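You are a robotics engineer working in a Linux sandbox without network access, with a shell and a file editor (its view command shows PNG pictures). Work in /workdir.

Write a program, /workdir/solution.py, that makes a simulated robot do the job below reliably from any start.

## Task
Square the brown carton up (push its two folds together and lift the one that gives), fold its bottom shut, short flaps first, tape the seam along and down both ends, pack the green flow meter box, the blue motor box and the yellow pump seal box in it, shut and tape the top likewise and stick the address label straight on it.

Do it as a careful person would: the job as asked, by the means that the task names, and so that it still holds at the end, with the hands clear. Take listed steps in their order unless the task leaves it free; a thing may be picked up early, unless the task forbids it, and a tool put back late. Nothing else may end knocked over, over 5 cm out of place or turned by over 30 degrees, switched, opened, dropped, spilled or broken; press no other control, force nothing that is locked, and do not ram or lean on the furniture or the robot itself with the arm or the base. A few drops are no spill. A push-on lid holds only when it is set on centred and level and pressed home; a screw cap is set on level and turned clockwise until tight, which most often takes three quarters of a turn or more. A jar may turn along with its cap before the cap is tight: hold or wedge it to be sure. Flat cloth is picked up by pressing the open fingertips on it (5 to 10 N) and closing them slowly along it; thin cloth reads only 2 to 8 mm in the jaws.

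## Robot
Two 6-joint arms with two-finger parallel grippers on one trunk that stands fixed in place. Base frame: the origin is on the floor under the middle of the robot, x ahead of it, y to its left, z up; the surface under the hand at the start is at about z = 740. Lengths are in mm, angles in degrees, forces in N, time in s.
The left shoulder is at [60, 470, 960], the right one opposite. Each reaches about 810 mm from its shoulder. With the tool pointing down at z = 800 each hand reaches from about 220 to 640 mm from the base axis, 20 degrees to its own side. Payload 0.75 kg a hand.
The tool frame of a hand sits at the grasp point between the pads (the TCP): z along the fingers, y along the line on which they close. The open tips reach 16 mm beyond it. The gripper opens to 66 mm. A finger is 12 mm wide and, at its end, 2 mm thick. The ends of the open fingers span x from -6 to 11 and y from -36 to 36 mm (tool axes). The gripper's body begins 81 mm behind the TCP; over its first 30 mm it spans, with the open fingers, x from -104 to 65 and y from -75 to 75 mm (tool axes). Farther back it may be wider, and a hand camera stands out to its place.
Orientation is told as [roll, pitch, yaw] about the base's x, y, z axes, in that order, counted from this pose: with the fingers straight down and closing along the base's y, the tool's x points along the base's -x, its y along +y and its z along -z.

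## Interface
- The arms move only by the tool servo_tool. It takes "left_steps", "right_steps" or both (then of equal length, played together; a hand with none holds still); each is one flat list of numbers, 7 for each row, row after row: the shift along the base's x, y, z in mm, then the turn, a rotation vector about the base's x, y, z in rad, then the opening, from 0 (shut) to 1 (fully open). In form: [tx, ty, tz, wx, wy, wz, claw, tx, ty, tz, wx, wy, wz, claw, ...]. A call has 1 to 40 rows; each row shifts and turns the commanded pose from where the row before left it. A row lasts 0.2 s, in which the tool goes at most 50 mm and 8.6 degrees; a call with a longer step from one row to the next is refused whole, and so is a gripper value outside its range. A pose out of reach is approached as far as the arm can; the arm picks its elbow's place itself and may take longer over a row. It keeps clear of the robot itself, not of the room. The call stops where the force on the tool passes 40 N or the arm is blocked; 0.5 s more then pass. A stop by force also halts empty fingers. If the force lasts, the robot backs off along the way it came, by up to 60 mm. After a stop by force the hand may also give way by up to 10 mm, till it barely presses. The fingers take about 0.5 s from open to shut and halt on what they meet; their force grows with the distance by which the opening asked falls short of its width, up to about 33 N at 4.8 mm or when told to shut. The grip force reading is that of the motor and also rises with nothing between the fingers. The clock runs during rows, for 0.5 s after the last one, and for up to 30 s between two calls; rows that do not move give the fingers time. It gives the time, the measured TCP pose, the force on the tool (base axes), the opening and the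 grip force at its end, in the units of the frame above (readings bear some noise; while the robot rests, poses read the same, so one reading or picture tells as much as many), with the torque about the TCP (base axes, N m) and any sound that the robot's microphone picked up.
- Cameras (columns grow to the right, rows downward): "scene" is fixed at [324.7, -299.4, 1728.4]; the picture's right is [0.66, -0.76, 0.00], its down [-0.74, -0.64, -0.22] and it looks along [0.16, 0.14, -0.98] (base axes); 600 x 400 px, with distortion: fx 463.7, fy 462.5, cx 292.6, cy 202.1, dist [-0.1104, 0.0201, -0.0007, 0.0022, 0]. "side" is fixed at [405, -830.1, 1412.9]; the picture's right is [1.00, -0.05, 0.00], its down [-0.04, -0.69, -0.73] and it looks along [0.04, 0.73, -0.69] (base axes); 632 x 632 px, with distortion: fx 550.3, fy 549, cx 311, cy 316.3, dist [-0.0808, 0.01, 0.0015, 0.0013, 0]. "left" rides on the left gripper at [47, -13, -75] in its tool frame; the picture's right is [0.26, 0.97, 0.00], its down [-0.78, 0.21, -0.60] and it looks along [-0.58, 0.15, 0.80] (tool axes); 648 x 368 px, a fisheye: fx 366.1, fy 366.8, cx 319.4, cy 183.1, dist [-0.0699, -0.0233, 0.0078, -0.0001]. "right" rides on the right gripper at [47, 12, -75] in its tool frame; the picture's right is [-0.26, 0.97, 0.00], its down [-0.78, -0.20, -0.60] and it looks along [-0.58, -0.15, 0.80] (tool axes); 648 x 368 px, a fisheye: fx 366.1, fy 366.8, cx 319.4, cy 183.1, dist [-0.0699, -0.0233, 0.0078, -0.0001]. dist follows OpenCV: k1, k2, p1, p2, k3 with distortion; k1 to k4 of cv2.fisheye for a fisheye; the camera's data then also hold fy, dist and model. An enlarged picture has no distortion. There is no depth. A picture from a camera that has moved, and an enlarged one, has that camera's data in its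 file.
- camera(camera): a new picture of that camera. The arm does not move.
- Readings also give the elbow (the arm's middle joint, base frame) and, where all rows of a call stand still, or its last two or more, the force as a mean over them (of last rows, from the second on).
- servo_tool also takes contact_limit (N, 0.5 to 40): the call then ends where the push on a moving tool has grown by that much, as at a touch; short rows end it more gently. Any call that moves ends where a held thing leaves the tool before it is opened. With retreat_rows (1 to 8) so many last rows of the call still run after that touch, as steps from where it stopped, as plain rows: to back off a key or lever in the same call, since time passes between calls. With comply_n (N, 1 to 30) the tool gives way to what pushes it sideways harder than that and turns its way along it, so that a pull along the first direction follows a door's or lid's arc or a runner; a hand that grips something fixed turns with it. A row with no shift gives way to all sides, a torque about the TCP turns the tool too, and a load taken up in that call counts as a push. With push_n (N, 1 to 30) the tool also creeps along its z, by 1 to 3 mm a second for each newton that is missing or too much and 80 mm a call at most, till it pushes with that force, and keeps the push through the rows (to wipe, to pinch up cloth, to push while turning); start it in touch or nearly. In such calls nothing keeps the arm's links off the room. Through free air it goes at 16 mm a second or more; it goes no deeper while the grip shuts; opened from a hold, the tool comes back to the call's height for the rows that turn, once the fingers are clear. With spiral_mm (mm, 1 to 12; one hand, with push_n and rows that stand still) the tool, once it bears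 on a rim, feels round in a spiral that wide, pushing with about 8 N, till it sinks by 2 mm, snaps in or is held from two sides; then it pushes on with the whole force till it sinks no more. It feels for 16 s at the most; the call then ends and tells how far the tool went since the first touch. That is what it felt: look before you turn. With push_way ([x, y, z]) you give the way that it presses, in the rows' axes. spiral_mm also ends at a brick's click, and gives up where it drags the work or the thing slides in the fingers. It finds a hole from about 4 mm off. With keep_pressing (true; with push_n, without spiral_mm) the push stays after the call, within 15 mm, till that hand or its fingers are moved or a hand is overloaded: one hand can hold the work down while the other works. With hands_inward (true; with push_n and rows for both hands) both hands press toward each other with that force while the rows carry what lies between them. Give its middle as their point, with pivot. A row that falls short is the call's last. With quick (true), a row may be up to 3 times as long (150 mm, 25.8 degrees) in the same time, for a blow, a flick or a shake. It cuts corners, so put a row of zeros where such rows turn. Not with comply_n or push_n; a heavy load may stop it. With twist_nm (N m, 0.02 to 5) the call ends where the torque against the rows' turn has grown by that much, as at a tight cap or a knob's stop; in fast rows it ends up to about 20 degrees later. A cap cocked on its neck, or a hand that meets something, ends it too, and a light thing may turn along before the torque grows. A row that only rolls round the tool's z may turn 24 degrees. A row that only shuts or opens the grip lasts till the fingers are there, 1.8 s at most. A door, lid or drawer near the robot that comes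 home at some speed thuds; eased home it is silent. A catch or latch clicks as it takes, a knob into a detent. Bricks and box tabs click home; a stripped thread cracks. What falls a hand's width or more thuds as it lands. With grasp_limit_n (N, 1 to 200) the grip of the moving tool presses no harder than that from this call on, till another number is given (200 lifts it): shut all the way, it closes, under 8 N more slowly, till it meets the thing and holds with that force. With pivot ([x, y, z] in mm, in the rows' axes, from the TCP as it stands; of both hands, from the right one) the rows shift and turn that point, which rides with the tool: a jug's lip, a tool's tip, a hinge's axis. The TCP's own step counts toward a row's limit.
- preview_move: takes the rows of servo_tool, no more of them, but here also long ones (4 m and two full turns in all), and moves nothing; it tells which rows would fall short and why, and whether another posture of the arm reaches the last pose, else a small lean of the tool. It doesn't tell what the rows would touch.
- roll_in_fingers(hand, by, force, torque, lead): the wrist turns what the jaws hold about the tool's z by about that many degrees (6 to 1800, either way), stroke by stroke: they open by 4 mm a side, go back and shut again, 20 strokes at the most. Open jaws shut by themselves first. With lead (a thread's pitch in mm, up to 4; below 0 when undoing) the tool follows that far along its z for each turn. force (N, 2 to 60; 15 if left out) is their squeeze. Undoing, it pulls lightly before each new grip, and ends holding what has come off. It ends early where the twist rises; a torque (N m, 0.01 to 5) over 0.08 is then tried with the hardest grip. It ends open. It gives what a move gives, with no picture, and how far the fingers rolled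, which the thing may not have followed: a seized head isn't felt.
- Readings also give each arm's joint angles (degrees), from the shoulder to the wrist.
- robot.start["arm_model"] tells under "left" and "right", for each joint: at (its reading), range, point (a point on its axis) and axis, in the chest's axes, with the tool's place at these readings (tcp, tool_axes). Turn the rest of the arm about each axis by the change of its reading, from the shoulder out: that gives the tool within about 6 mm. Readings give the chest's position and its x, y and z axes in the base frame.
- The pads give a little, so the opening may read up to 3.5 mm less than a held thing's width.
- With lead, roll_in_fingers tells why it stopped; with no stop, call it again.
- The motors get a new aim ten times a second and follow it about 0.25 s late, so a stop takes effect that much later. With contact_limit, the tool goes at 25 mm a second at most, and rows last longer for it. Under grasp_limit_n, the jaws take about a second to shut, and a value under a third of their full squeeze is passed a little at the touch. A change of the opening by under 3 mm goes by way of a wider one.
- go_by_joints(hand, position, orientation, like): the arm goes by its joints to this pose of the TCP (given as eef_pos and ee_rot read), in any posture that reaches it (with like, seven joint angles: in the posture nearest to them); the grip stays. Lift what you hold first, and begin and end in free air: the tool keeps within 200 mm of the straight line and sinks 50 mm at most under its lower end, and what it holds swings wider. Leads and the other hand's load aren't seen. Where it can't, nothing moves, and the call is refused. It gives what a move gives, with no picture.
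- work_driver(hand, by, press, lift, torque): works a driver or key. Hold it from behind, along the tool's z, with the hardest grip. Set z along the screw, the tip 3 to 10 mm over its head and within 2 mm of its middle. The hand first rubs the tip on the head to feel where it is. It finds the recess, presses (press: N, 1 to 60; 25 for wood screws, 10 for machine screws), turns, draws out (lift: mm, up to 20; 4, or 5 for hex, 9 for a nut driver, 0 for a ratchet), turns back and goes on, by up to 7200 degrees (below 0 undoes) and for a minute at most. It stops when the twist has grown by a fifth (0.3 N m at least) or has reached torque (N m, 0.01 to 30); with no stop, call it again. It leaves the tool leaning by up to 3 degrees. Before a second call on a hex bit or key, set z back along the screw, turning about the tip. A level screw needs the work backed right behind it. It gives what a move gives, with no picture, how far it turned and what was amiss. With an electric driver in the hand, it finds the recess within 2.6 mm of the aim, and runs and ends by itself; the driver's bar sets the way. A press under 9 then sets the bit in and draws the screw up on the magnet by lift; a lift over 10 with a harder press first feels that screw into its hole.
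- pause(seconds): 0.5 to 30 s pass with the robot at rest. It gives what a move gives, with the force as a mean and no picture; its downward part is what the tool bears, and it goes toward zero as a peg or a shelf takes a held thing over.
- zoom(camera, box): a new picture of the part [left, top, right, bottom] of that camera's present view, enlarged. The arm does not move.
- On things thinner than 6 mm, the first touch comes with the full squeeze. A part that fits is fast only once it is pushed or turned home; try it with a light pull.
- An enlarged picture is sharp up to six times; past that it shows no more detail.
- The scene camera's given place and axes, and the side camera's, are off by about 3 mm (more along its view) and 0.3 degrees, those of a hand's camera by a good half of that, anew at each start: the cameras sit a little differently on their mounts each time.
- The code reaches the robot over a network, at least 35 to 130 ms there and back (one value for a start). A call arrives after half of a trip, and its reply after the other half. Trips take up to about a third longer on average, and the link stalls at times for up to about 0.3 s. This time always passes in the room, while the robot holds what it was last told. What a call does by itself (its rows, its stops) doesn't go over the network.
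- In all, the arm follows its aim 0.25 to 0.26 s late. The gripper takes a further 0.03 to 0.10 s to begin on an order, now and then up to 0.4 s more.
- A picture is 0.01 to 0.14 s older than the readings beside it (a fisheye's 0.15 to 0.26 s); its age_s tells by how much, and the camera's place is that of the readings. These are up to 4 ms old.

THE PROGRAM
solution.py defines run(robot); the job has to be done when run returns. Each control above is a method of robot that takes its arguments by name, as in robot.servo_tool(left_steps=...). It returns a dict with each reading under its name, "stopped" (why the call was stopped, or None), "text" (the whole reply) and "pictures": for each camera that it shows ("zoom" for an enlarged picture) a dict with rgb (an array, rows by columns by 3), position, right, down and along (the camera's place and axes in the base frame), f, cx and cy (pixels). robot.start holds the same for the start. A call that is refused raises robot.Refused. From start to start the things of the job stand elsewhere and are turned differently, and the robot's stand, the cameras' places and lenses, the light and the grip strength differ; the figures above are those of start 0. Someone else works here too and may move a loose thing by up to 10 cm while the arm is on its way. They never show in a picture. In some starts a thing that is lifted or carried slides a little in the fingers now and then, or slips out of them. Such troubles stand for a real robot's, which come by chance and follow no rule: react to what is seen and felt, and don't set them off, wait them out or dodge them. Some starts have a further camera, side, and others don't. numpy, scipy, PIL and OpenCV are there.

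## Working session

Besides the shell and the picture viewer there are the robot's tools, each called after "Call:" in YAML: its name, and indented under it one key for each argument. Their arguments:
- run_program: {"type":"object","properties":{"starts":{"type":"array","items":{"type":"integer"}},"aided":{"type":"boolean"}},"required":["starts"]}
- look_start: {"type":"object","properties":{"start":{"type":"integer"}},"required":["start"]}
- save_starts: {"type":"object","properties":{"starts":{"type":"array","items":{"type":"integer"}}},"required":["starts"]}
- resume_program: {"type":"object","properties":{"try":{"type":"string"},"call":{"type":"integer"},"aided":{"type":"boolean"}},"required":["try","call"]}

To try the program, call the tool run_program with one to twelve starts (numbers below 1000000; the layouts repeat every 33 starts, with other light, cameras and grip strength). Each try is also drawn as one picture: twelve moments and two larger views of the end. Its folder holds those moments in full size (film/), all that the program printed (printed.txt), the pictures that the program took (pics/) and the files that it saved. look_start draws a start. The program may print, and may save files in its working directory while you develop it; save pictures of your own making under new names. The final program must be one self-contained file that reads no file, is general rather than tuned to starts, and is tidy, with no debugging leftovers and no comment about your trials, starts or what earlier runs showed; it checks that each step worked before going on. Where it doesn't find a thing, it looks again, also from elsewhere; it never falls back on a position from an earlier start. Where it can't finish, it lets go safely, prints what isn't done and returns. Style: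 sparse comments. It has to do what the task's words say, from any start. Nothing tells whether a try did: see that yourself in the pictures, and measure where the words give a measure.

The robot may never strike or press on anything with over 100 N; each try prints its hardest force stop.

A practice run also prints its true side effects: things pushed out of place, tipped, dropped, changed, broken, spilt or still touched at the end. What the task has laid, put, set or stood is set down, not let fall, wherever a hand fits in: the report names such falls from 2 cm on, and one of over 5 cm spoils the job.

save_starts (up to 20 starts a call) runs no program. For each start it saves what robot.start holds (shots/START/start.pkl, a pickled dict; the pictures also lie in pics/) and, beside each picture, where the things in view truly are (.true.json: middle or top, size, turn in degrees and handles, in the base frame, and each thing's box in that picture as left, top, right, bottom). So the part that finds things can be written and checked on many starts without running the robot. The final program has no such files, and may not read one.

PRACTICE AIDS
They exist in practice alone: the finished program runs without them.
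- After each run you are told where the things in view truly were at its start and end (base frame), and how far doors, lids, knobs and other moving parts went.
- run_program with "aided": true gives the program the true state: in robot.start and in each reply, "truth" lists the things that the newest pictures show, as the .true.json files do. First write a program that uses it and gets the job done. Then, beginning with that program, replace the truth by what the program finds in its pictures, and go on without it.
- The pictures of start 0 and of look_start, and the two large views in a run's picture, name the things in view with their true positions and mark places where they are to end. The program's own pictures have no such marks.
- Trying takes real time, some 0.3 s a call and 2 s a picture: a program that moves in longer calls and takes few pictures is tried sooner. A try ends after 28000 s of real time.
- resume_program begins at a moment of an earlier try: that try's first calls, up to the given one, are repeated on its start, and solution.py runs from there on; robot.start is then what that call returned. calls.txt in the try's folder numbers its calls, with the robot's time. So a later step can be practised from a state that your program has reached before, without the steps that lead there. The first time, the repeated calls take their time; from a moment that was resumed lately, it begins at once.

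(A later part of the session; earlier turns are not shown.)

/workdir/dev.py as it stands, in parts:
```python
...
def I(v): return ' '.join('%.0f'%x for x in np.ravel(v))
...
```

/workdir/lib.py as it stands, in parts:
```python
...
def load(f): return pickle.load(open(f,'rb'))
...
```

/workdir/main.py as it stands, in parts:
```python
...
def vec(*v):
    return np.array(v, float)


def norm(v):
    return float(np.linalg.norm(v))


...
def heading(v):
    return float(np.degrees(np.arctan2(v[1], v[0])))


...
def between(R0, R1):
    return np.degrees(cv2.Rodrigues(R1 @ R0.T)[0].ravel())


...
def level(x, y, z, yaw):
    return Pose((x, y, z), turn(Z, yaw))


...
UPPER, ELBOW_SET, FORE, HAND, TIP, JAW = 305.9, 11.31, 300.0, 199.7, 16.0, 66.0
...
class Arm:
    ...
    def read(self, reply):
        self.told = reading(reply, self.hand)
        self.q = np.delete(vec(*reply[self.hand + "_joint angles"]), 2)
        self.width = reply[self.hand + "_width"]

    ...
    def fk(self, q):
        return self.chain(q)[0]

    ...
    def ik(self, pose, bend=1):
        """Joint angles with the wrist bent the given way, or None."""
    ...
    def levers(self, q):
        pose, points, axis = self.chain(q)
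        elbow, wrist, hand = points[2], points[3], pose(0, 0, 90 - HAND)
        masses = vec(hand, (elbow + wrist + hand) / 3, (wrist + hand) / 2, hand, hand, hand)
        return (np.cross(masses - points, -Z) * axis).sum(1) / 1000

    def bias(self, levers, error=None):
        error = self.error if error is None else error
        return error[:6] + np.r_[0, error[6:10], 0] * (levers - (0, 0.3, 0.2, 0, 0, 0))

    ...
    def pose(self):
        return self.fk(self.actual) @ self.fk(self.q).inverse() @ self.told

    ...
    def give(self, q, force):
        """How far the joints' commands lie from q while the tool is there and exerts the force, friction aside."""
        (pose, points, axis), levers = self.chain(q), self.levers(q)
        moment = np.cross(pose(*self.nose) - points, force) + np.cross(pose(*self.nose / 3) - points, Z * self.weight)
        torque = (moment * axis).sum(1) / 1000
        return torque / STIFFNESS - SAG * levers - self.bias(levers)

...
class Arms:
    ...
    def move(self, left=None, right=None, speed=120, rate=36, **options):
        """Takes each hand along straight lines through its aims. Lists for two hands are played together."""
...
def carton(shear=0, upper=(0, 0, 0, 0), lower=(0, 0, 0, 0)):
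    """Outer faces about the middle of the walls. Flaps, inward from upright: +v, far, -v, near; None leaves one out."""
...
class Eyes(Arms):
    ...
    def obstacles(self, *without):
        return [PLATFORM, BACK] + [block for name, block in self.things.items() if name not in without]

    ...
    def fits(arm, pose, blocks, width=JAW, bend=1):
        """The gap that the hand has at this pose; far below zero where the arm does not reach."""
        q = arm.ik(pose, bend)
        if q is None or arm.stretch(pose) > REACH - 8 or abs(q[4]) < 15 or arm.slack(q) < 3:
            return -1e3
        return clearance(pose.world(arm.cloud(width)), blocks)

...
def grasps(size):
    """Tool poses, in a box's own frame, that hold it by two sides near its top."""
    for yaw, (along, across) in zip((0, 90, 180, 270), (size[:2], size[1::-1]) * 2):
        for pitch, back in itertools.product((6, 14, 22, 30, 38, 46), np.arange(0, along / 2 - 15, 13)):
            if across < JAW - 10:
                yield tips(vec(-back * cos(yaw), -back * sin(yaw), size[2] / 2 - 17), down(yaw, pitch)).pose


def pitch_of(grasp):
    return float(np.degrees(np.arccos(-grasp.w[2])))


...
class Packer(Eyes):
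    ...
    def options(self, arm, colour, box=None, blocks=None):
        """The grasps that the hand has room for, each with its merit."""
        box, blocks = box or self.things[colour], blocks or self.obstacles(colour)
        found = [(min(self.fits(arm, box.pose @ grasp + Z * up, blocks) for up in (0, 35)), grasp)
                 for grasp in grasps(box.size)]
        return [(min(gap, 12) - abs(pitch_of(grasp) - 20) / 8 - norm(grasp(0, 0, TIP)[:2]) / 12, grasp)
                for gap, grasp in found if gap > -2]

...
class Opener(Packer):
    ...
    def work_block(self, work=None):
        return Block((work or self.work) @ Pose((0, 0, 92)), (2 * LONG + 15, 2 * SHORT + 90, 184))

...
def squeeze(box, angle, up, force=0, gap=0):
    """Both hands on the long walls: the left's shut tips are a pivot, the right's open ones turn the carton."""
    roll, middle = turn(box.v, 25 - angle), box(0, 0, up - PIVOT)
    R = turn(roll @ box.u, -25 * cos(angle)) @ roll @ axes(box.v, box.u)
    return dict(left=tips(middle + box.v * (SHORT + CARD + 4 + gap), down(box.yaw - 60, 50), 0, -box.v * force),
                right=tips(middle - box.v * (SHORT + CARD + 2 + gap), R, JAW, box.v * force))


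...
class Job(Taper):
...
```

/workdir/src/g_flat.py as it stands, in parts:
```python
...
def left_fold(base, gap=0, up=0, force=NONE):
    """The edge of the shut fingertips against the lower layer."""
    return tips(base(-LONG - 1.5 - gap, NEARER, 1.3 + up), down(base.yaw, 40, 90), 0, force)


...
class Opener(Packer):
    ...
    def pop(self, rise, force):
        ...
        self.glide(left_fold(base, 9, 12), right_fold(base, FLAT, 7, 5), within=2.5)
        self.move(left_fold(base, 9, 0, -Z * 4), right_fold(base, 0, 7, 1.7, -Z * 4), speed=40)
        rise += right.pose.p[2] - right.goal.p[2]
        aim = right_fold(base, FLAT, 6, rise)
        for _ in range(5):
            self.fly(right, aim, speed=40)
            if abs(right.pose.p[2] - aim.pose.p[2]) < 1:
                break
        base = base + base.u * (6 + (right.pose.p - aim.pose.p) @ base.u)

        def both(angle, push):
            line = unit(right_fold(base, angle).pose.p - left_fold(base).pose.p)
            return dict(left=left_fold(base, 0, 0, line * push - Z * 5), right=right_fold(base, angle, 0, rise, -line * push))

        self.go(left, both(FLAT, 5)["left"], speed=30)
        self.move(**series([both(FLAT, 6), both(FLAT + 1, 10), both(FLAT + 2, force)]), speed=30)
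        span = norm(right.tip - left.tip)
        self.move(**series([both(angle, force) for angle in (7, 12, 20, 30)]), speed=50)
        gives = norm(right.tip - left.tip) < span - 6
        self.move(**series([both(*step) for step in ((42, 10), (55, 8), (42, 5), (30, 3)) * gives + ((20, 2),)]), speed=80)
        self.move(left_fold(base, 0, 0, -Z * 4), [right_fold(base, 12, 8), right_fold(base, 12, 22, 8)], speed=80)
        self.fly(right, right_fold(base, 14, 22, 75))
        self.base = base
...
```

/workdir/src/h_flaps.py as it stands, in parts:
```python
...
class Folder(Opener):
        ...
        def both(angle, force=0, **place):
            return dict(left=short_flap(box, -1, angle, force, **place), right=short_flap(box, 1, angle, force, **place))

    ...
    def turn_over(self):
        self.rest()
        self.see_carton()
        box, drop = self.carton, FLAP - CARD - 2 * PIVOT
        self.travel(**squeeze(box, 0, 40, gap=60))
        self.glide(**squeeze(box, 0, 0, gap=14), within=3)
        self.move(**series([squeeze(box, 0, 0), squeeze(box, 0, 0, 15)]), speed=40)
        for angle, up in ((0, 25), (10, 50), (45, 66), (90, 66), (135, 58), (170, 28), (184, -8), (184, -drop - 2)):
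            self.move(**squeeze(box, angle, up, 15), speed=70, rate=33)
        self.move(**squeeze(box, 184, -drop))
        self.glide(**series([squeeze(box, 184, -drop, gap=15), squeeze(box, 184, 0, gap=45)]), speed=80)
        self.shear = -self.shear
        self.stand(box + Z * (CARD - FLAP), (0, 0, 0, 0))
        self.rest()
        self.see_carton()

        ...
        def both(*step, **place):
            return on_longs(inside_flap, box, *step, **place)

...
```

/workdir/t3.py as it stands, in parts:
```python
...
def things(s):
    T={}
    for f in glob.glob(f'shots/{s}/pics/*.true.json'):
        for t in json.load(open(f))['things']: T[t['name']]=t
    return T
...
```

```bash
cd /workdir; ls -t st | head -12; cat chk.py; cat > t16.py <<'E'
from dev import *
for pre in ('414','442'):
  for f in glob.glob('st/%s*.pk2'%pre):
    s=Job.__new__(Job); s.__dict__,n,name=pickle.load(open(f,'rb'))
    if name!='tape1': continue
    box=s.carton
    for ang,up in ((0,0),(0,25),(45,66),(90,66),(135,58),(184,-8),(184,-34)):
      for F in (15,):
        A=squeeze(box,ang,up,F); o=[]
        for a in s.both:
            q=a.ik(A[a.hand].pose); g=a.give(q,A[a.hand].force); told=a.fk(q-a.bias(a.levers(q))); c=a.fk(q+g)
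            o+=[I(q),'| g',I(g+a.bias(a.levers(q))),'| d',I(c.p-told.p),'%.0f'%norm(c.p-told.p),'r%.0f ||'%norm(between(c.R,told.R))]
        print(ang,up,F,*o)
E
./py t16.py
```

```text
442.5_311.0_584.4_1046.6_316.5_-592.8_1044.6.pk2
414.3_312.9_587.1_1042.0_321.0_-590.7_1046.1.pk2
337.3_313.0_585.1_1047.5_317.4_-594.6_1046.3.pk2
309.9_317.2_588.8_1045.6_319.8_-588.9_1049.6.pk2
277.8_315.5_587.9_1042.8_317.3_-594.4_1043.4.pk2
252.5_318.1_585.0_1044.0_320.2_-587.4_1046.2.pk2
240.6_312.1_586.8_1044.9_363.9_-192.3_1054.4.pk2
217.7_315.3_585.7_1041.4_363.7_-190.3_1061.5.pk2
218.6_313.1_587.3_1045.3_317.2_-593.1_1043.9.pk2
196.7_317.0_585.7_1042.0_320.3_-588.9_1045.3.pk2
152.0_316.2_587.0_1047.0_317.3_-598.6_1045.4.pk2
133.1_317.8_587.8_1046.2_319.6_-587.6_1046.9.pk2
# runs solution.py's run() against a kinematic fake robot from a saved mark, to catch slips before a real try
from dry import *
import runpy,dev
def fake_begin(cls,robot):
    f=sys.argv[1]; f=[g for g in glob.glob('/workdir/st/*.pk2') if os.path.basename(g).startswith(f)][0]
    K=type('K',(cls,),{k:v for k,v in Dry.__dict__.items() if not k.startswith('__') and k not in('grip','put','plan_packing','move','slide','survey')})
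    s=K.__new__(K); s.__dict__,n,name=pickle.load(open(f,'rb')); s.t=0; s.notes=[]; s.picks=''; s.verbose=bool(os.environ.get('V')); s.right.gunpose=GUN_GRASP.inverse()
    s.robot=type('R',(),dict(fresh={},truth={},n=0,t=0))(); s.mark=lambda n:None; globals()['S']=s
    for a in s.both: a.error=a.error*0; a.anchor()
    def grip(a,w):
        Arms.grip(s,a,w); f=sys._getframe(1); n=f.f_code.co_name
        return {'pick':lambda:girth(f.f_locals['box'],f.f_locals['grasp'])-1.5,'take_gun':lambda:22,'stand_up':lambda:3}.get(n,lambda:w)()
    s.grip=grip
    return s,name
DevMixin.begin=classmethod(fake_begin); dev.log=lambda *a:print(*a)
os.chdir('/tmp'); runpy.run_path('/workdir/solution.py')['run'](None)
print('t',S.t,*list(dict.fromkeys(S.notes))[:8],sep='\n')
0 0 15 42 47 70 59 43 -87 | g 7 -2 -1 3 2 -0 | d -71 -52 26 92 r8 || 21 20 145 126 58 41 | g 1 -1 -2 2 2 0 | d 8 12 18 23 r4 ||
0 25 15 42 44 69 56 45 -84 | g 7 -2 -1 3 2 0 | d -72 -52 26 92 r8 || 21 14 145 123 55 46 | g 1 -1 -2 2 1 -0 | d 7 12 18 23 r4 ||
45 66 15 42 41 67 52 48 -78 | g 7 -1 -1 3 1 0 | d -73 -51 26 93 r8 || 34 5 153 158 52 -12 | g 1 -1 -2 -0 1 0 | d 2 14 19 23 r4 ||
90 66 15 42 41 67 52 48 -78 | g 7 -1 -1 3 1 0 | d -73 -51 26 93 r8 || 27 23 152 148 85 -62 | g 1 -1 -1 0 0 0 | d 0 10 11 15 r3 ||
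135 58 15 42 42 67 53 47 -79 | g 7 -2 -1 3 1 -0 | d -72 -51 26 92 r8 || 15 21 143 118 76 -95 | g 1 -1 -1 2 0 -0 | d 6 8 13 16 r3 ||
184 -8 15 42 48 70 60 43 -89 | g 7 -2 -1 3 2 0 | d -71 -53 26 92 r8 || 22 21 145 130 58 -146 | g 1 -1 -2 1 2 0 | d 8 12 19 24 r4 ||
184 -34 15 42 50 70 63 41 -92 | g 7 -2 -1 2 2 0 | d -70 -53 26 92 r8 || 22 28 144 132 61 -151 | g 1 -1 -2 1 2 0 | d 9 13 19 24 r4 ||
0 0 15 42 48 68 58 44 -86 | g 7 -2 -1 3 2 0 | d -72 -53 27 93 r8 || 20 20 145 125 58 41 | g 1 -1 -2 2 2 0 | d 8 12 18 23 r4 ||
0 25 15 42 45 67 55 45 -83 | g 7 -2 -1 3 2 0 | d -73 -52 27 93 r8 || 20 14 145 122 55 46 | g 1 -1 -2 2 1 0 | d 7 12 18 23 r4 ||
45 66 15 42 42 65 51 49 -77 | g 7 -2 -1 3 1 0 | d -74 -52 27 94 r8 || 33 5 153 157 53 -12 | g 1 -1 -2 -0 1 0 | d 2 14 18 23 r4 ||
90 66 15 42 42 65 51 49 -77 | g 7 -2 -1 3 1 0 | d -74 -52 27 94 r8 || 26 23 152 148 85 -62 | g 1 -1 -1 0 0 0 | d 0 10 11 15 r3 ||
135 58 15 42 43 65 52 48 -78 | g 7 -2 -1 3 1 0 | d -74 -52 27 94 r8 || 15 21 143 118 76 -95 | g 1 -1 -1 2 0 0 | d 7 8 12 16 r2 ||
184 -8 15 42 49 68 59 43 -88 | g 7 -2 -1 3 2 0 | d -72 -53 27 93 r8 || 22 21 145 129 58 -146 | g 1 -1 -2 1 2 -0 | d 8 13 18 24 r4 ||
184 -34 15 42 51 68 62 42 -91 | g 7 -2 -1 2 2 0 | d -72 -53 27 93 r8 || 22 28 144 131 61 -151 | g 1 -1 -2 1 2 0 | d 9 13 18 24 r4 ||
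```

```bash
cd /workdir
python3 - <<'E'
import re
p='/workdir/src/h_flaps.py'; s=open(p).read()
s=s.replace("squeeze(box, 0, 0, 15)]), speed=40)","squeeze(box, 0, 0, 12)]), speed=40)")
s=s.replace("self.move(**squeeze(box, angle, up, 15), speed=70, rate=33)","self.move(**squeeze(box, angle, up, 12), speed=45, rate=33)")
open(p,'w').write(s)
p='/workdir/src/g_flat.py'; s=open(p).read()
s=s.replace("""        base = base + base.u * (6 + (right.pose.p - aim.pose.p) @ base.u)
""","""        self.go(left, left_fold(base, 9, 0, -Z))
        base = base + base.u * (6 + (right.pose.p - aim.pose.p) @ base.u)
""")
s=s.replace("""self.go(left, both(FLAT, 5)["left"], speed=30)""","""self.go(left, [left_fold(base, 0, 0, base.u * 3 - Z), both(FLAT, 5)["left"]], speed=30)""")
open(p,'w').write(s)
E
./mk; H=1 ./py chk.py 414.3 2>&1 | tail -20
```

```text
Traceback (most recent call last):
  File "/workdir/solution.py", line 20, in run
    try: f()
         ~^^
  File "/workdir/solution.py", line 16, in <lambda>
    ('splay',s.splay),*[(c,lambda c=c:s.pack(c)) for c in SLOTS],('unsplay',lambda:(s.see_carton(),s.unsplay())),('shorts2',s.a),('shut2',s.b),('tape2',s.tape),('label',s.stick_label)]
                                      ~~~~~~^^^
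  File "/workdir/main.py", line 1128, in pack
    raise Trouble("the %s box does not get into the carton" % colour)
main.Trouble: the green box does not get into the carton

green Trouble('the green box does not get into the carton') [16, 1128]
t
95.2
```

Call:
resume_program:
  try: "073_start3"
  call: 269
  aided: true

```text
start 3: the program ran to its end; ended at 522 s after 73 calls; force stops 0; side effects: none; picture: runs/074_start3/film.png
truly, at the start (base frame, mm): brown carton middle [455.0, -151.0, 742.0], turned -90.0 degrees; green flow meter box middle [321.0, 191.0, 759.0], turned 165.0 degrees; brown carton inside top [410.0, -151.0, 823.0], turned -90.0 degrees; blue motor box middle [414.0, 177.0, 760.0], turned 81.0 degrees; yellow pump seal box middle [555.0, 5.0, 754.0], turned -178.0 degrees; address label middle [518.0, 160.0, 815.0], turned -90.0 degrees; brown carton back wall middle [455.0, -311.0, 751.0], turned to 178.0 degrees (shut 90.0, open 0.0); brown carton back top flap middle [546.0, -311.0, 751.0], turned to 0.0 degrees (shut 90.0, open 0.0); brown carton back bottom flap middle [363.0, -311.0, 751.0], turned to 0.0 degrees (shut 90.0, open 0.0); brown carton right bottom flap middle [367.0, -336.0, 745.0], turned to -0.0 degrees (shut 90.0, open 0.0); brown carton left wall middle [455.0, -126.0, 748.0], turned to 2.0 degrees (shut 90.0, open 0.0); brown carton front top flap middle [546.0, -151.0, 742.0], turned to 0.0 degrees (shut 90.0, open 0.0); brown carton front bottom flap middle [363.0, -151.0, 742.0], turned to 0.0 degrees (shut 90.0, open 0.0); brown carton left top flap middle [542.0, -126.0, 748.0], turned to 0.0 degrees (shut 90.0, open 0.0); brown carton left bottom flap middle [367.0, -126.0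, 748.0], turned to 0.0 degrees (shut 90.0, open 0.0); label feeder middle [551.0, 160.0, 777.0], turned -90.0 degrees
truly, at the end (base frame, mm): brown carton middle [446.0, -55.0, 792.0], turned -32.0 degrees; green flow meter box middle [321.0, 191.0, 759.0], turned 165.0 degrees; brown carton inside top [402.0, -124.0, 748.0], turned -32.0 degrees; blue motor box middle [360.0, 331.0, 760.0], turned -21.0 degrees; yellow pump seal box middle [449.0, 316.0, 754.0], turned 63.0 degrees; address label middle [518.0, 160.0, 815.0], turned -90.0 degrees; red tape gun middle [447.0, -573.0, 769.0], turned 11.0 degrees; brown carton back top flap middle [348.0, -208.0, 880.0], turned to -26.2 degrees (shut 90.0, open 0.0)
truly, parts that move: brown carton back wall turns from 90 (shut) to 0 (open) degrees: 178 at the start, 45 to 178 on the way, 89.9 at the end; brown carton back top flap turns from 90 (shut) to 0 (open) degrees: 0 at the start, -56.7 to 3.2 on the way, -26.2 at the end; brown carton back bottom flap turns from 90 (shut) to 0 (open) degrees: 0 at the start, -3.3 to 90.3 on the way, 90 at the end; brown carton right bottom flap turns from 90 (shut) to 0 (open) degrees: -0 at the start, -0 to 140.4 on the way, 89.9 at the end; brown carton left wall turns from 90 (shut) to 0 (open) degrees: 2 at the start, 2 to 135 on the way, 90.1 at the end; brown carton front top flap turns from 90 (shut) to 0 (open) degrees: 0 at the start, -60.2 to 1.1 on the way, -28 at the end; brown carton front bottom flap turns from 90 (shut) to 0 (open) degrees: 0 at the start, -0.7 to 90.3 on the way, 90.2 at the end; brown carton left top flap turns from 90 (shut) to 0 (open) degrees: 0 at the start, 0 to 0 on the way, 0 at the end
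green Trouble('the green box does not get into the carton') [16, 1128]
```

```bash
cd /workdir; W=200 ./rl 074 3 | grep -v '^ \|^Trace' | head -70; cat dry.py
```

```text
== 074_start3
RESUME tape1 /workdir/st/414.3_312.9_587.1_1042.0_321.0_-590.7_1046.1.pk2 [ 414.3  312.8  587.3 1042.   321.1 -590.5 1046.1]
#270 415s turn_over:1530 L 318 590 1044 e 2 1 -4 r1 w20 f9 | R 318 -590 1044 e 1 1 -4 r1 w66 f7 | c 400 -120 871 y148 t90 
#273 420s turn_over:1533 L 474 12 899 e -3 -5 5 r1 w0 f14 | R 316 -264 895 e -3 -1 -0 r2 w66 f3 | c 400 -120 871 y148 t90 bb=90 fb=90 lb=90 lw=90 rb=90 
#274 422s turn_over:1534 L 450 -27 859 e 2 2 2 r0 w0 f13 | R 340 -225 855 e -0 1 2 r1 w66 f7 | c 400 -120 871 y148 t90 bb=90 fb=90 lb=90 lw=90 rb=90 
#275 422s turn_over:1534 L 450 -27 859 e 2 1 1 r0 w0 f12 | c 400 -120 871 y148 t90 bb=90 fb=90 lb=90 lw=90 rb=90 
#276 424s turn_over:1535 L 443 -39 859 e 0 0 2 r2 w0 f20 F -6 -10 0 | R 347 -213 855 e 3 -1 5 r1 w66 f18 F 6 10 0 | c 400 -120 874 y149 t89 bb=90 fb=90 lb=90 lw=90 rb=90 
#277 425s turn_over:1537 L 443 -39 884 e -3 1 -12 r2 w0 f17 F -6 -10 0 | R 347 -213 880 e 4 -1 7 r2 w66 f10 F 6 10 0 | c 396 -116 890 y153 t80 bb=90 fb=90 lb=90 lw=90 rb=90 
#278 427s turn_over:1537 L 443 -39 909 e -4 1 -13 r2 w0 f17 F -6 -10 0 | R 346 -212 905 e 5 -1 8 r2 w66 f10 F 6 10 0 | c 395 -116 912 y154 t78 bb=90 fb=90 lb=90 lw=90 rb=90 
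#279 428s turn_over:1537 L 443 -39 925 e -3 1 -9 r2 w0 f17 F -6 -10 0 | R 343 -211 920 e -2 1 1 r1 w66 f13 F 6 10 0 | c 386 -112 919 y154 t82 bb=90 fb=90 lb=90 lw=90 rb=90 
#280 431s turn_over:1537 L 443 -39 925 e -4 -1 -3 r1 w0 f14 F -6 -10 0 | R 344 -212 915 e 1 -1 -3 r1 w66 f18 F 6 10 0 | c 384 -115 907 y-138 t88 bb=90 fb=90 lb=90 lw=90 rb=90 
#281 433s turn_over:1537 L 443 -39 917 e -5 -1 -1 r2 w0 f15 F -6 -10 0 | R 348 -214 909 e 5 -3 1 r1 w66 f18 F 6 10 0 | c 386 -120 888 y-29 t88 bb=90 fb=90 lb=90 lw=90 rb=90 
#282 434s turn_over:1537 L 443 -39 887 e -6 -1 -3 r2 w0 f14 F -6 -10 0 | R 348 -213 882 e 4 -4 5 r1 w66 f13 F 6 10 0 | c 396 -126 853 y-29 t85 bb=90 fb=90 lb=90 lw=90 rb=90 
#283 436s turn_over:1537 L 443 -39 851 e -4 -1 -0 r1 w0 f15 F -6 -10 0 | R 347 -212 847 e 2 -2 3 r1 w66 f14 F 6 10 0 | c 402 -128 817 y-30 t86 bb=90 fb=90 lb=90 lw=90 rb=90 
#284 437s turn_over:1537 L 443 -39 825 e -5 -1 1 r1 w0 f16 F -6 -10 0 | R 347 -212 821 e 1 -1 4 r1 w66 f24 F 6 10 0 | c 403 -126 797 y-32 t90 bb=90 fb=90 lb=90 lw=90 rb=90 
#285 438s turn_over:1538 L 443 -39 827 e -3 2 -3 r1 w0 f4 | R 347 -212 823 e -0 -2 2 r1 w66 f10 | c 400 -126 792 y-31 t90 bb=90 fb=90 lb=90 lw=90 rb=90 
#286 440s turn_over:1539 L 467 -1 859 e -2 1 -6 r1 w0 f13 | R 323 -251 855 e 1 -1 2 r0 w66 f9 | c 400 -126 792 y-31 t90 bb=90 fb=90 lb=90 lw=90 
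#287 446s turn_over:1542 L 318 590 1044 e -3 -3 7 r1 w0 f8 | R 318 -590 1044 e -2 -1 1 r0 w66 f5 | C 442 -56 792 y-31 
MARK flip 290 t 447
#291 452s splay:1552 L 425 -83 978 e -1 -3 -1 r0 w0 f18 | R 368 -176 978 e -1 1 -7 r1 w0 f3 | c 400 -126 792 y-31 t90 bb=90 fb=90 lb=90 lw=90 
#292 453s splay:1553 L 424 -84 923 e -2 0 2 r0 w0 f5 | R 369 -175 923 e 1 -1 3 r0 w0 f5 | c 400 -126 792 y-31 t90 bb=90 fb=90 lb=90 lw=90 
#293 454s splay:1553 R 369 -175 923 e 0 -1 -0 r0 w0 f5 | c 400 -126 792 y-31 t90 bb=90 fb=90 lb=90 lw=90 
#294 455s splay:1555 L 431 -74 923 e 2 0 0 r0 w0 f19 F 1 1 0 | R 363 -185 923 e -1 -1 2 r0 w0 f10 F -1 -1 0 | c 402 -124 792 y-32 t90 bb=90 bt=-3 fb=90 ft=-6 lw=90 rb=90 
#295 456s splay:1555 L 439 -60 921 e 4 4 -2 r1 w0 f19 F 2 3 -2 | R 354 -199 921 e -2 -1 1 r0 w0 f12 F -2 -3 -2 | c 402 -123 792 y-32 t90 bb=90 bt=-15 fb=90 ft=-21 lw=90 rb=90 
#296 457s splay:1555 L 450 -41 914 e 7 8 -6 r1 w0 f16 F 2 3 -3 | R 343 -218 913 e -3 -2 1 r1 w0 f10 F -2 -3 -3 | c 402 -123 792 y-32 t90 bb=90 bt=-32 fb=90 ft=-41 lw=90 rb=90 
#297 458s splay:1555 L 460 -26 901 e 4 5 -3 r1 w0 f14 F 2 3 -3 | R 334 -233 900 e -1 0 3 r0 w0 f11 F -2 -3 -3 | c 402 -123 792 y-32 t90 bb=90 bt=-46 fb=90 ft=-53 lw=90 rb=90 
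#298 459s splay:1555 L 464 -19 892 e 3 4 -2 r1 w0 f8 F 1 2 -3 | R 330 -240 891 e 0 0 3 r1 w0 f7 F -1 -2 -3 | c 402 -123 792 y-32 t90 bb=90 bt=-57 fb=90 ft=-60 lw=90 rb=90 
#299 461s splay:1556 L 440 -59 978 e 5 4 -4 r1 w0 f6 | R 354 -200 978 e 1 1 3 r1 w0 f6 | c 402 -124 792 y-32 t90 bb=90 bt=-26 fb=90 ft=-28 lw=90 rb=90 
#300 466s splay:1558 L 318 590 1044 e -3 -0 3 r1 w0 f8 | R 318 -590 1044 e -3 -0 1 r0 w0 f4 | C 446 -55 792 y-32 bt=-26 
MARK splay 303 t 467
#306 473s pick:1037 L 481 348 831 e -0 -1 -0 r0 w66 f10 | C 446 -55 792 y-32 bt=-26 fb=90 ft=-28 lw=90 
#310 475s pick:1044 L 449 284 796 e -1 -2 2 r0 w66 f3 | C 446 -55 792 y-32 bt=-26 fb=90 ft=-28 lb=90 lw=90 rb=90 
#311 476s pick:1044 L 449 284 796 e 0 1 -1 r1 w66 f4 | C 446 -55 792 y-32 bt=-26 fb=90 ft=-28 lb=90 lw=90 rb=90 
#312 477s pick:1045 L 449 284 766 e -1 1 1 r0 w66 f5 | C 446 -55 792 y-32 bt=-26 fb=90 ft=-28 lb=90 lw=90 rb=90 
#313 479s pick:1046 L 449 284 766 e -1 0 0 r0 w50 f5 | C 446 -55 792 y-32 bb=90 bt=-26 fb=90 ft=-28 lb=90 lw=90 rb=90 
#314 480s pick:1053 L 449 284 801 e 2 1 -1 r1 w50 f6 | C 446 -55 792 y-32 bt=-26 fb=90 ft=-28 lb=90 lw=90 rb=90 
#315 486s put:1059 L 449 309 801 e -3 0 -0 r0 w50 f4 | C 446 -55 792 y-32 bt=-26 fb=90 ft=-28 lb=90 lw=90 
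#316 487s put:1060 L 449 309 801 e -0 -1 -0 r0 w50 f10 | C 446 -55 792 y-32 bt=-26 fb=90 ft=-28 lb=90 lw=90 
#317 488s put:1061 L 449 309 766 e -3 3 1 r1 w50 f11 F 0 0 -2 | C 446 -55 792 y-32 bt=-26 fb=90 ft=-28 lb=90 lw=90 
#318 490s release:1067 L 449 309 766 e -3 3 1 r1 w66 f1 F 0 0 -2 | C 446 -55 792 y-32 bt=-26 fb=90 ft=-28 lb=90 lw=90 
#319 491s put:1064 L 449 309 826 e -0 2 1 r0 w66 f6 | C 446 -55 792 y-32 bt=-26 fb=90 ft=-28 lb=90 lw=90 
#320 494s pack:1127 L 318 590 1044 e -0 -2 1 r0 w66 f9 | C 446 -55 792 y-32 bt=-26 
#323 499s pick:1037 L 334 187 843 e -0 3 -2 r0 w66 f4 | c 402 -124 792 y-32 t90 bb=90 fb=90 ft=-28 lb=90 lw=90 rb=90 
#327 501s pick:1044 L 406 174 808 e 1 -1 2 r0 w66 f5 | C 446 -55 792 y-32 bb=90 fb=90 ft=-28 lb=90 lw=90 rb=90 
#328 502s pick:1045 L 406 174 778 e -2 1 -1 r0 w66 f4 | C 446 -55 792 y-32 bb=90 fb=90 ft=-28 lb=90 lw=90 rb=90 
#329 504s pick:1046 L 406 174 778 e -2 1 -1 r0 w48 f3 | C 446 -55 792 y-32 bb=90 fb=90 ft=-28 lb=90 lw=90 rb=90 
#330 505s pick:1053 L 406 174 813 e -1 1 -1 r0 w48 f8 | C 446 -55 792 y-32 bb=90 fb=90 ft=-28 lb=90 lw=90 rb=90 
#331 510s put:1059 L 364 338 813 e -1 1 1 r1 w48 f5 | C 446 -55 792 y-32 bt=-26 fb=90 ft=-28 lb=90 lw=90 
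#332 511s put:1060 L 364 338 813 e -2 0 -1 r0 w48 f8 | C 446 -55 792 y-32 bt=-26 fb=90 ft=-28 lb=90 lw=90 
#333 511s put:1060 L 364 338 813 e 1 -1 3 r0 w48 f8 | C 446 -55 792 y-32 bt=-26 fb=90 ft=-28 lb=90 lw=90 
#334 512s put:1060 L 364 338 813 e -1 0 -1 r0 w48 f2 | C 446 -55 792 y-32 bt=-26 fb=90 ft=-28 lb=90 lw=90 
#335 513s put:1061 L 364 338 778 e -3 1 -2 r0 w48 f6 F 0 0 -2 | C 446 -55 792 y-32 bt=-26 fb=90 ft=-28 lb=90 lw=90 
#336 515s release:1067 L 364 338 778 e -3 0 -2 r0 w66 f3 F 0 0 -2 | C 446 -55 792 y-32 bt=-26 fb=90 ft=-28 lb=90 lw=90 
#337 517s put:1064 L 364 338 838 e 1 0 -0 r1 w66 f7 | C 446 -55 792 y-32 bt=-26 fb=90 ft=-28 lb=90 lw=90 
#338 522s pack:1127 L 318 590 1044 e -2 -1 2 r1 w66 f6 | C 446 -55 792 y-32 bt=-26 
main.Trouble: the green box does not get into the carton
from dev import *
import dev
LAY=pickle.load(open('/workdir/lay.pkl','rb'))
def parts(a):
    n=[('rail',(-22,28,-76,76,-110,-78)),('cube',(28,62,-24,24,-96,-74)),('mount',(-114,-60,-27,27,-132,-94)),('arm',(-70,-22,-20,20,-138,-115)),('wrist',(-33,33,-33,33,-230,-110))]
    o={k:Block(a.pose@Pose(np.reshape(v,(3,2)).mean(1)),np.diff(np.reshape(v,(3,2))).ravel()) for k,v in n}; w=a.opening/2
    for z in (4,-20,-44,-66):
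        t=min(1,(16-z)/72)
        for sg in(1,-1): o[f'fin{z}{sg}']=Block(a.pose@Pose((0,sg*(w+1+14*t),z)),(12+44*t,2+28*t,24))
    if len(a.carried) and a.weight:
        G=a.pose@a.gunpose; o.update({k:Block(G@p.pose,p.size*(.9,.9,1)) for k,p in GUN_PARTS.items()})
    return o
def hands(a,b):
    A,B=parts(a),parts(b); PA={k:v.points() for k,v in A.items()}; PB={k:v.points() for k,v in B.items()}
    return min((min(A[i].gap(PB[j]),B[j].gap(PA[i])),f':{i[:5]}/{j[:5]}') for i in A for j in B if norm(A[i].pose.p-B[j].pose.p)<200) if any(norm(x.pose.p-y.pose.p)<200 for x in A.values() for y in B.values()) else (99,'')
class Fake:
    Refused=ValueError
    def __init__(s,k): s.start=pickle.load(open(f'/workdir/shots/{k}/start.pkl','rb'))
class Dry(Job):
    verbose=False
    def setup(s,k):
        s.right.gunpose=GUN_GRASP.inverse(); s.k=k; s.t=0; s.notes=[]; s.lay=LAY[k]; s.picks=''
    def caller(s):
        st=sys._getframe(2)
        while st.f_back and st.f_code.co_name in('move','go','glide','fly','sweep','travel','send','grip','rest','play','hop'): st=st.f_back
        return f'{st.f_code.co_name}:{st.f_lineno}'
    def play(s,tracks,**o):
        n=len(next(iter(tracks.values()))); s.t+=n*.2+.6; worst={}
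        for i in range(n):
            for a,t in tracks.items():
                a.command(t[i][0],t[i][2]); a.q=t[i][0]; a.told=a.fk(a.q); a.width=a.opening=t[i][1]
            if i%2 and i<n-1: continue
            for a in tracks:
                P=a.pose.world(a.cloud()); b=s.left if a is s.right else s.right
                G={k:x.gap(P) for k,x in {**s.things,'plat':PLATFORM,'back':BACK,'table':TABLE_TOP}.items() if k!='unknown'}
                
                if norm(a.pose.p-b.pose.p)<450 and os.environ.get('H'):
                    g,nm=hands(a,b); G['hand'+nm]=g-6
                for k,g in G.items(): worst[a.hand[0]+'-'+k]=min(g,worst.get(a.hand[0]+'-'+k,1e3))
        c=s.caller(); f=c.split(':')[0]
        bad={k:round(g) for k,g in worst.items() if g<2 and not('carton' in k and f not in('pick','take_gun','return_gun','bend_wrist','clear_space','carry','pack','line_up','shut')) and not('table' in k and g>-2.5)
             and not(f in('pick','put','release','slide') and k[2:] in BOXES and (g>-2 or n==2)) and not(f in('take_gun','return_gun') and k[2:]=='handle')}
        if bad: s.notes.append(f'{c} {bad}')
        if s.verbose: print(c,n,*[f'{a.hand[0]} {I(a.pose.p)} q {I(a.q)} |' for a in tracks],bad or '')
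        s.heard='snap' if f=='tape' and s.carton.local(s.right.pose(*s.right.nose))[0]<-215 else ''
        return True
    def grip(s,a,w):
        super().grip(a,w); f=sys._getframe(1); n=f.f_code.co_name
        if n=='pick': s.picks+=f" {a.hand[0].upper()}{f.f_locals['colour'][0]}{pitch_of(f.f_locals['grasp']):.0f}"
        return {'pick':lambda:girth(f.f_locals['box'],f.f_locals['grasp'])-1.5,'take_gun':lambda:22,'stand_up':lambda:3}.get(n,lambda:w)()
    def hop(s,a,q): a.q=q; a.told=a.fk(q); a.anchor()
    def wait(s,t): s.t+=t
    def look(s,*a): return []
    def search(s,finder,where,what): return {'the tape gun':getattr(s,'gun',None)}[what]
    def see_box(s,c,v): return s.things[c]
    def see_gun(s,*a): pass
    def see_carton(s,*a): pass
    def see_lying(s,*angles,arms=()):
        s.angle=18 if angles==(FLAT,18) else 87 if 86 in angles else FLAT; s.things['carton']=lying_block(s.base,s.angle)
    def survey(s):
        L=s.lay; s.rest(); s.base=level(*L['flat'][:2],TABLE,L['flat'][2]); s.see_lying(FLAT); s.edge=283; s.things.update(L['boxes'])
        s.lay_gun(L['gun'] or level(470,-620,769,10)); s.lay_label(L['label'])
    def plan_packing(s,c):
        p=super().plan_packing(c)
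        if p: s.picks+=' [%.0f]'%min(s.fits(s.right,p.place@p.grasp+Z*up,s.obstacles(c,'carton')+panels(s.carton,s.flaps),p.opening) for up in(0,25,50))
        return p
    def put(s,a,place,*r):
        s.picks+='>'+I(place.p[:2]).replace(' ',','); super().put(a,place,*r)
    def move(s,left=None,right=None,**o):
        for a,w in zip(s.both,(left,right)):
            for x in (w if isinstance(w,list) else [w] if w else []):
                if a.stretch(x.pose)>REACH+10: s.notes.append(f'{s.caller()} {a.hand} stretch {a.stretch(x.pose):.0f}')
        return super().move(left,right,**o)
    def slide(s,w,f):
        s.picks+=' slide'+''.join(h[0] for h in w); super().slide(w,f)
    def dragx(s):
        s.picks+=' drag'; super().drag()
if __name__=='__main__':
    ks=[int(a) for a in sys.argv[1:]] or range(33); Dry.verbose=bool(os.environ.get('V'))
    for k in ks:
        s=Dry(Fake(k)); s.setup(k); t0=time.time(); end='ok'
        for name,step in s.steps():
            try: step()
            except Trouble as e: end=f'{name}: {e} @ {traceback.extract_tb(e.__traceback__)[1].name}:{[f.lineno for f in traceback.extract_tb(e.__traceback__)[1:4]]}'; break
        op=getattr(s,'opening_place',s.base)
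        print(k,f'{s.t:.0f}s',I([*op.p[:2],op.yaw,s.unease(op)]),s.picks[:150],'=>',end); 
        for n in list(dict.fromkeys(s.notes))[:int(os.environ.get('N',8))]: print('     ',n)
```

View /workdir/runs/074_start3/film.png

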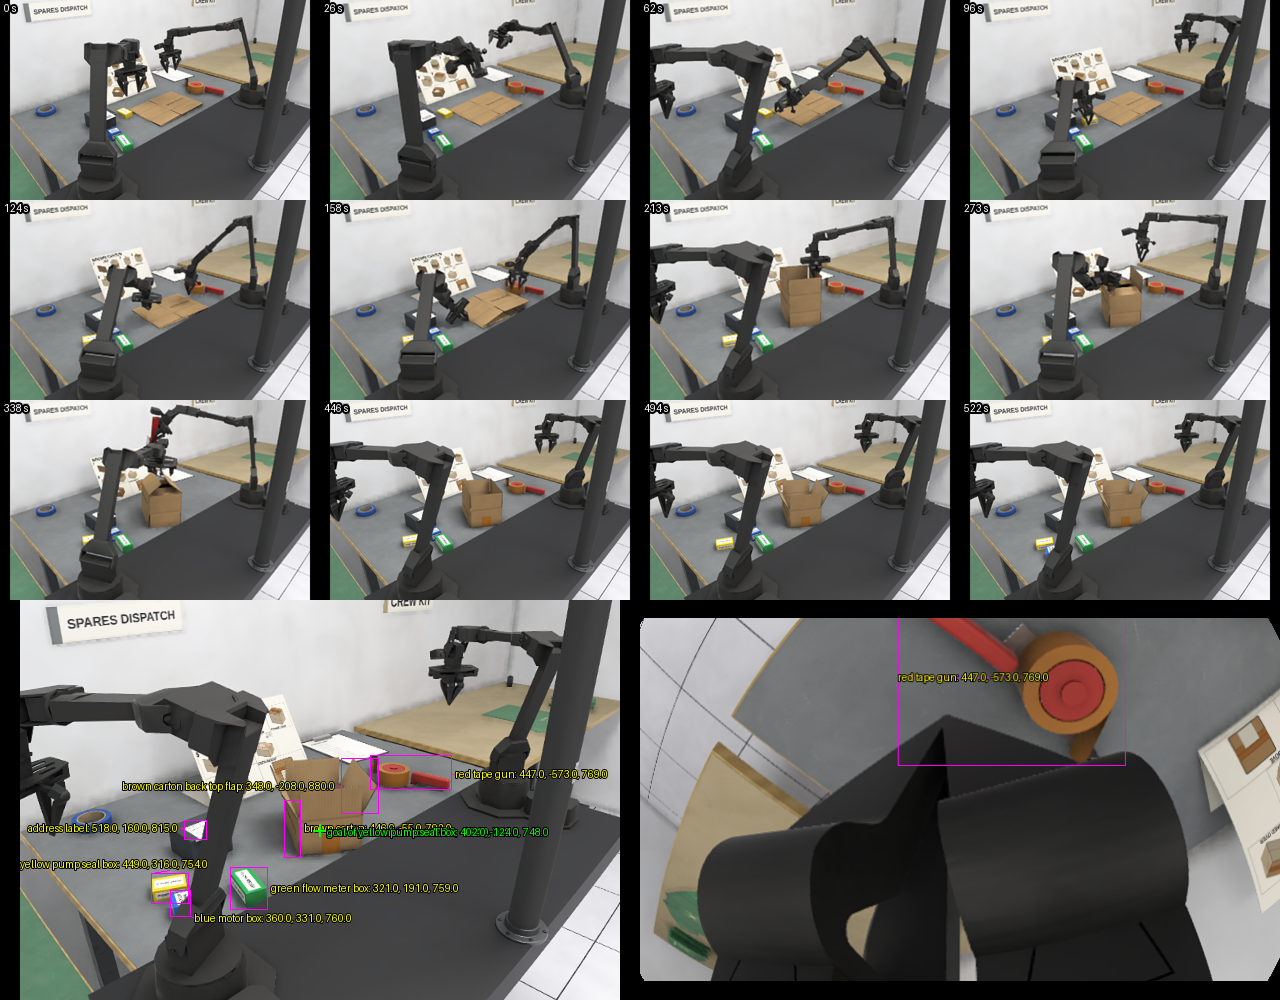

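```bash
cd /workdir; cat > t17.py <<'E'
from dev import *
f=glob.glob('st/467*.pk2')[0]
s=Job.__new__(Job); s.__dict__,n,name=pickle.load(open(f,'rb')); print(name,s.edge,s.flaps,I(s.carton.p),s.carton.yaw)
for k,b in s.things.items(): print(k,I(b.pose.p),'%.0f'%b.pose.yaw,I(b.size))
for a in s.both: print(a.hand,[(round(m),round(pitch_of(g)),round(heading((s.things['green'].pose@g).w))) for m,g in s.options(a,'green')])
box=s.things['green']; blocks=s.obstacles('green','blue','yellow'); later=blocks+[s.work_block()]
handy = [grasp for grasp in grasps(box.size) if 20 < pitch_of(grasp) < 32 and norm(grasp(0, 0, TIP)[:2]) < 1]
for y in range(60,220,18):
    print(y,[round(max(-9,max(s.fits(s.right,level(x,y,759,heading(vec(x,y,0)-s.right.shoulder)+tw)@g,later) for g in handy for tw in(0,-20,20)))) for x in range(312,440,18)])
E
./py t17.py
```

```text
splay 322.0 (np.float64(-28.231352404977986), np.float64(0.8725957389270633), np.float64(-25.702040088883003), np.float64(-0.442707263501043)) 398 -127 794 -32.2729985965359
carton 399 -126 831 -32 218 240 183
label 513 156 815 0 100 76 4
feeder 546 156 777 0 120 122 75
green 319 187 759 165 95 48 38
yellow 447 277 754 -116 75 52 28
blue 412 174 760 171 50 50 40
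roll 482 -555 769 11 106 106 58
handle 362 -605 769 11 128 28 30
nose 570 -581 769 11 72 60 58
left [(10, 6, 165), (9, 6, 165), (8, 6, 165), (11, 14, 165), (10, 14, 165), (9, 14, 165), (12, 22, 165), (11, 22, 165), (10, 22, 165), (11, 30, 165), (10, 30, 165), (4, 30, 165), (10, 38, 165), (6, 38, 165), (-3, 38, 165), (-4, 46, 165), (-3, 46, 165), (-6, 46, 165), (10, 6, -15), (9, 6, -15), (8, 6, -15), (11, 14, -15), (10, 14, -15), (9, 14, -15), (12, 22, -15), (11, 22, -15), (6, 22, -15), (11, 30, -15), (6, 30, -15), (10, 38, -15), (-3, 38, -15), (4, 46, -15)]
right []
60 [-9, -9, -9, -9, -9, -9, -9, -9]
78 [-4, -9, -9, -9, -9, -9, -9, -9]
96 [5, -9, -9, -9, -9, -9, -9, -9]
114 [13, -1, -9, -9, -9, -9, -9, -9]
132 [22, 11, -1, -8, -9, -9, -9, -9]
150 [23, 22, 11, 8, -9, -9, -9, -9]
168 [20, -9, -9, -9, -9, -9, -9, -9]
186 [-9, -9, -9, -9, -9, -9, -9, -9]
204 [-9, -9, -9, -9, -9, -9, -9, -9]
```

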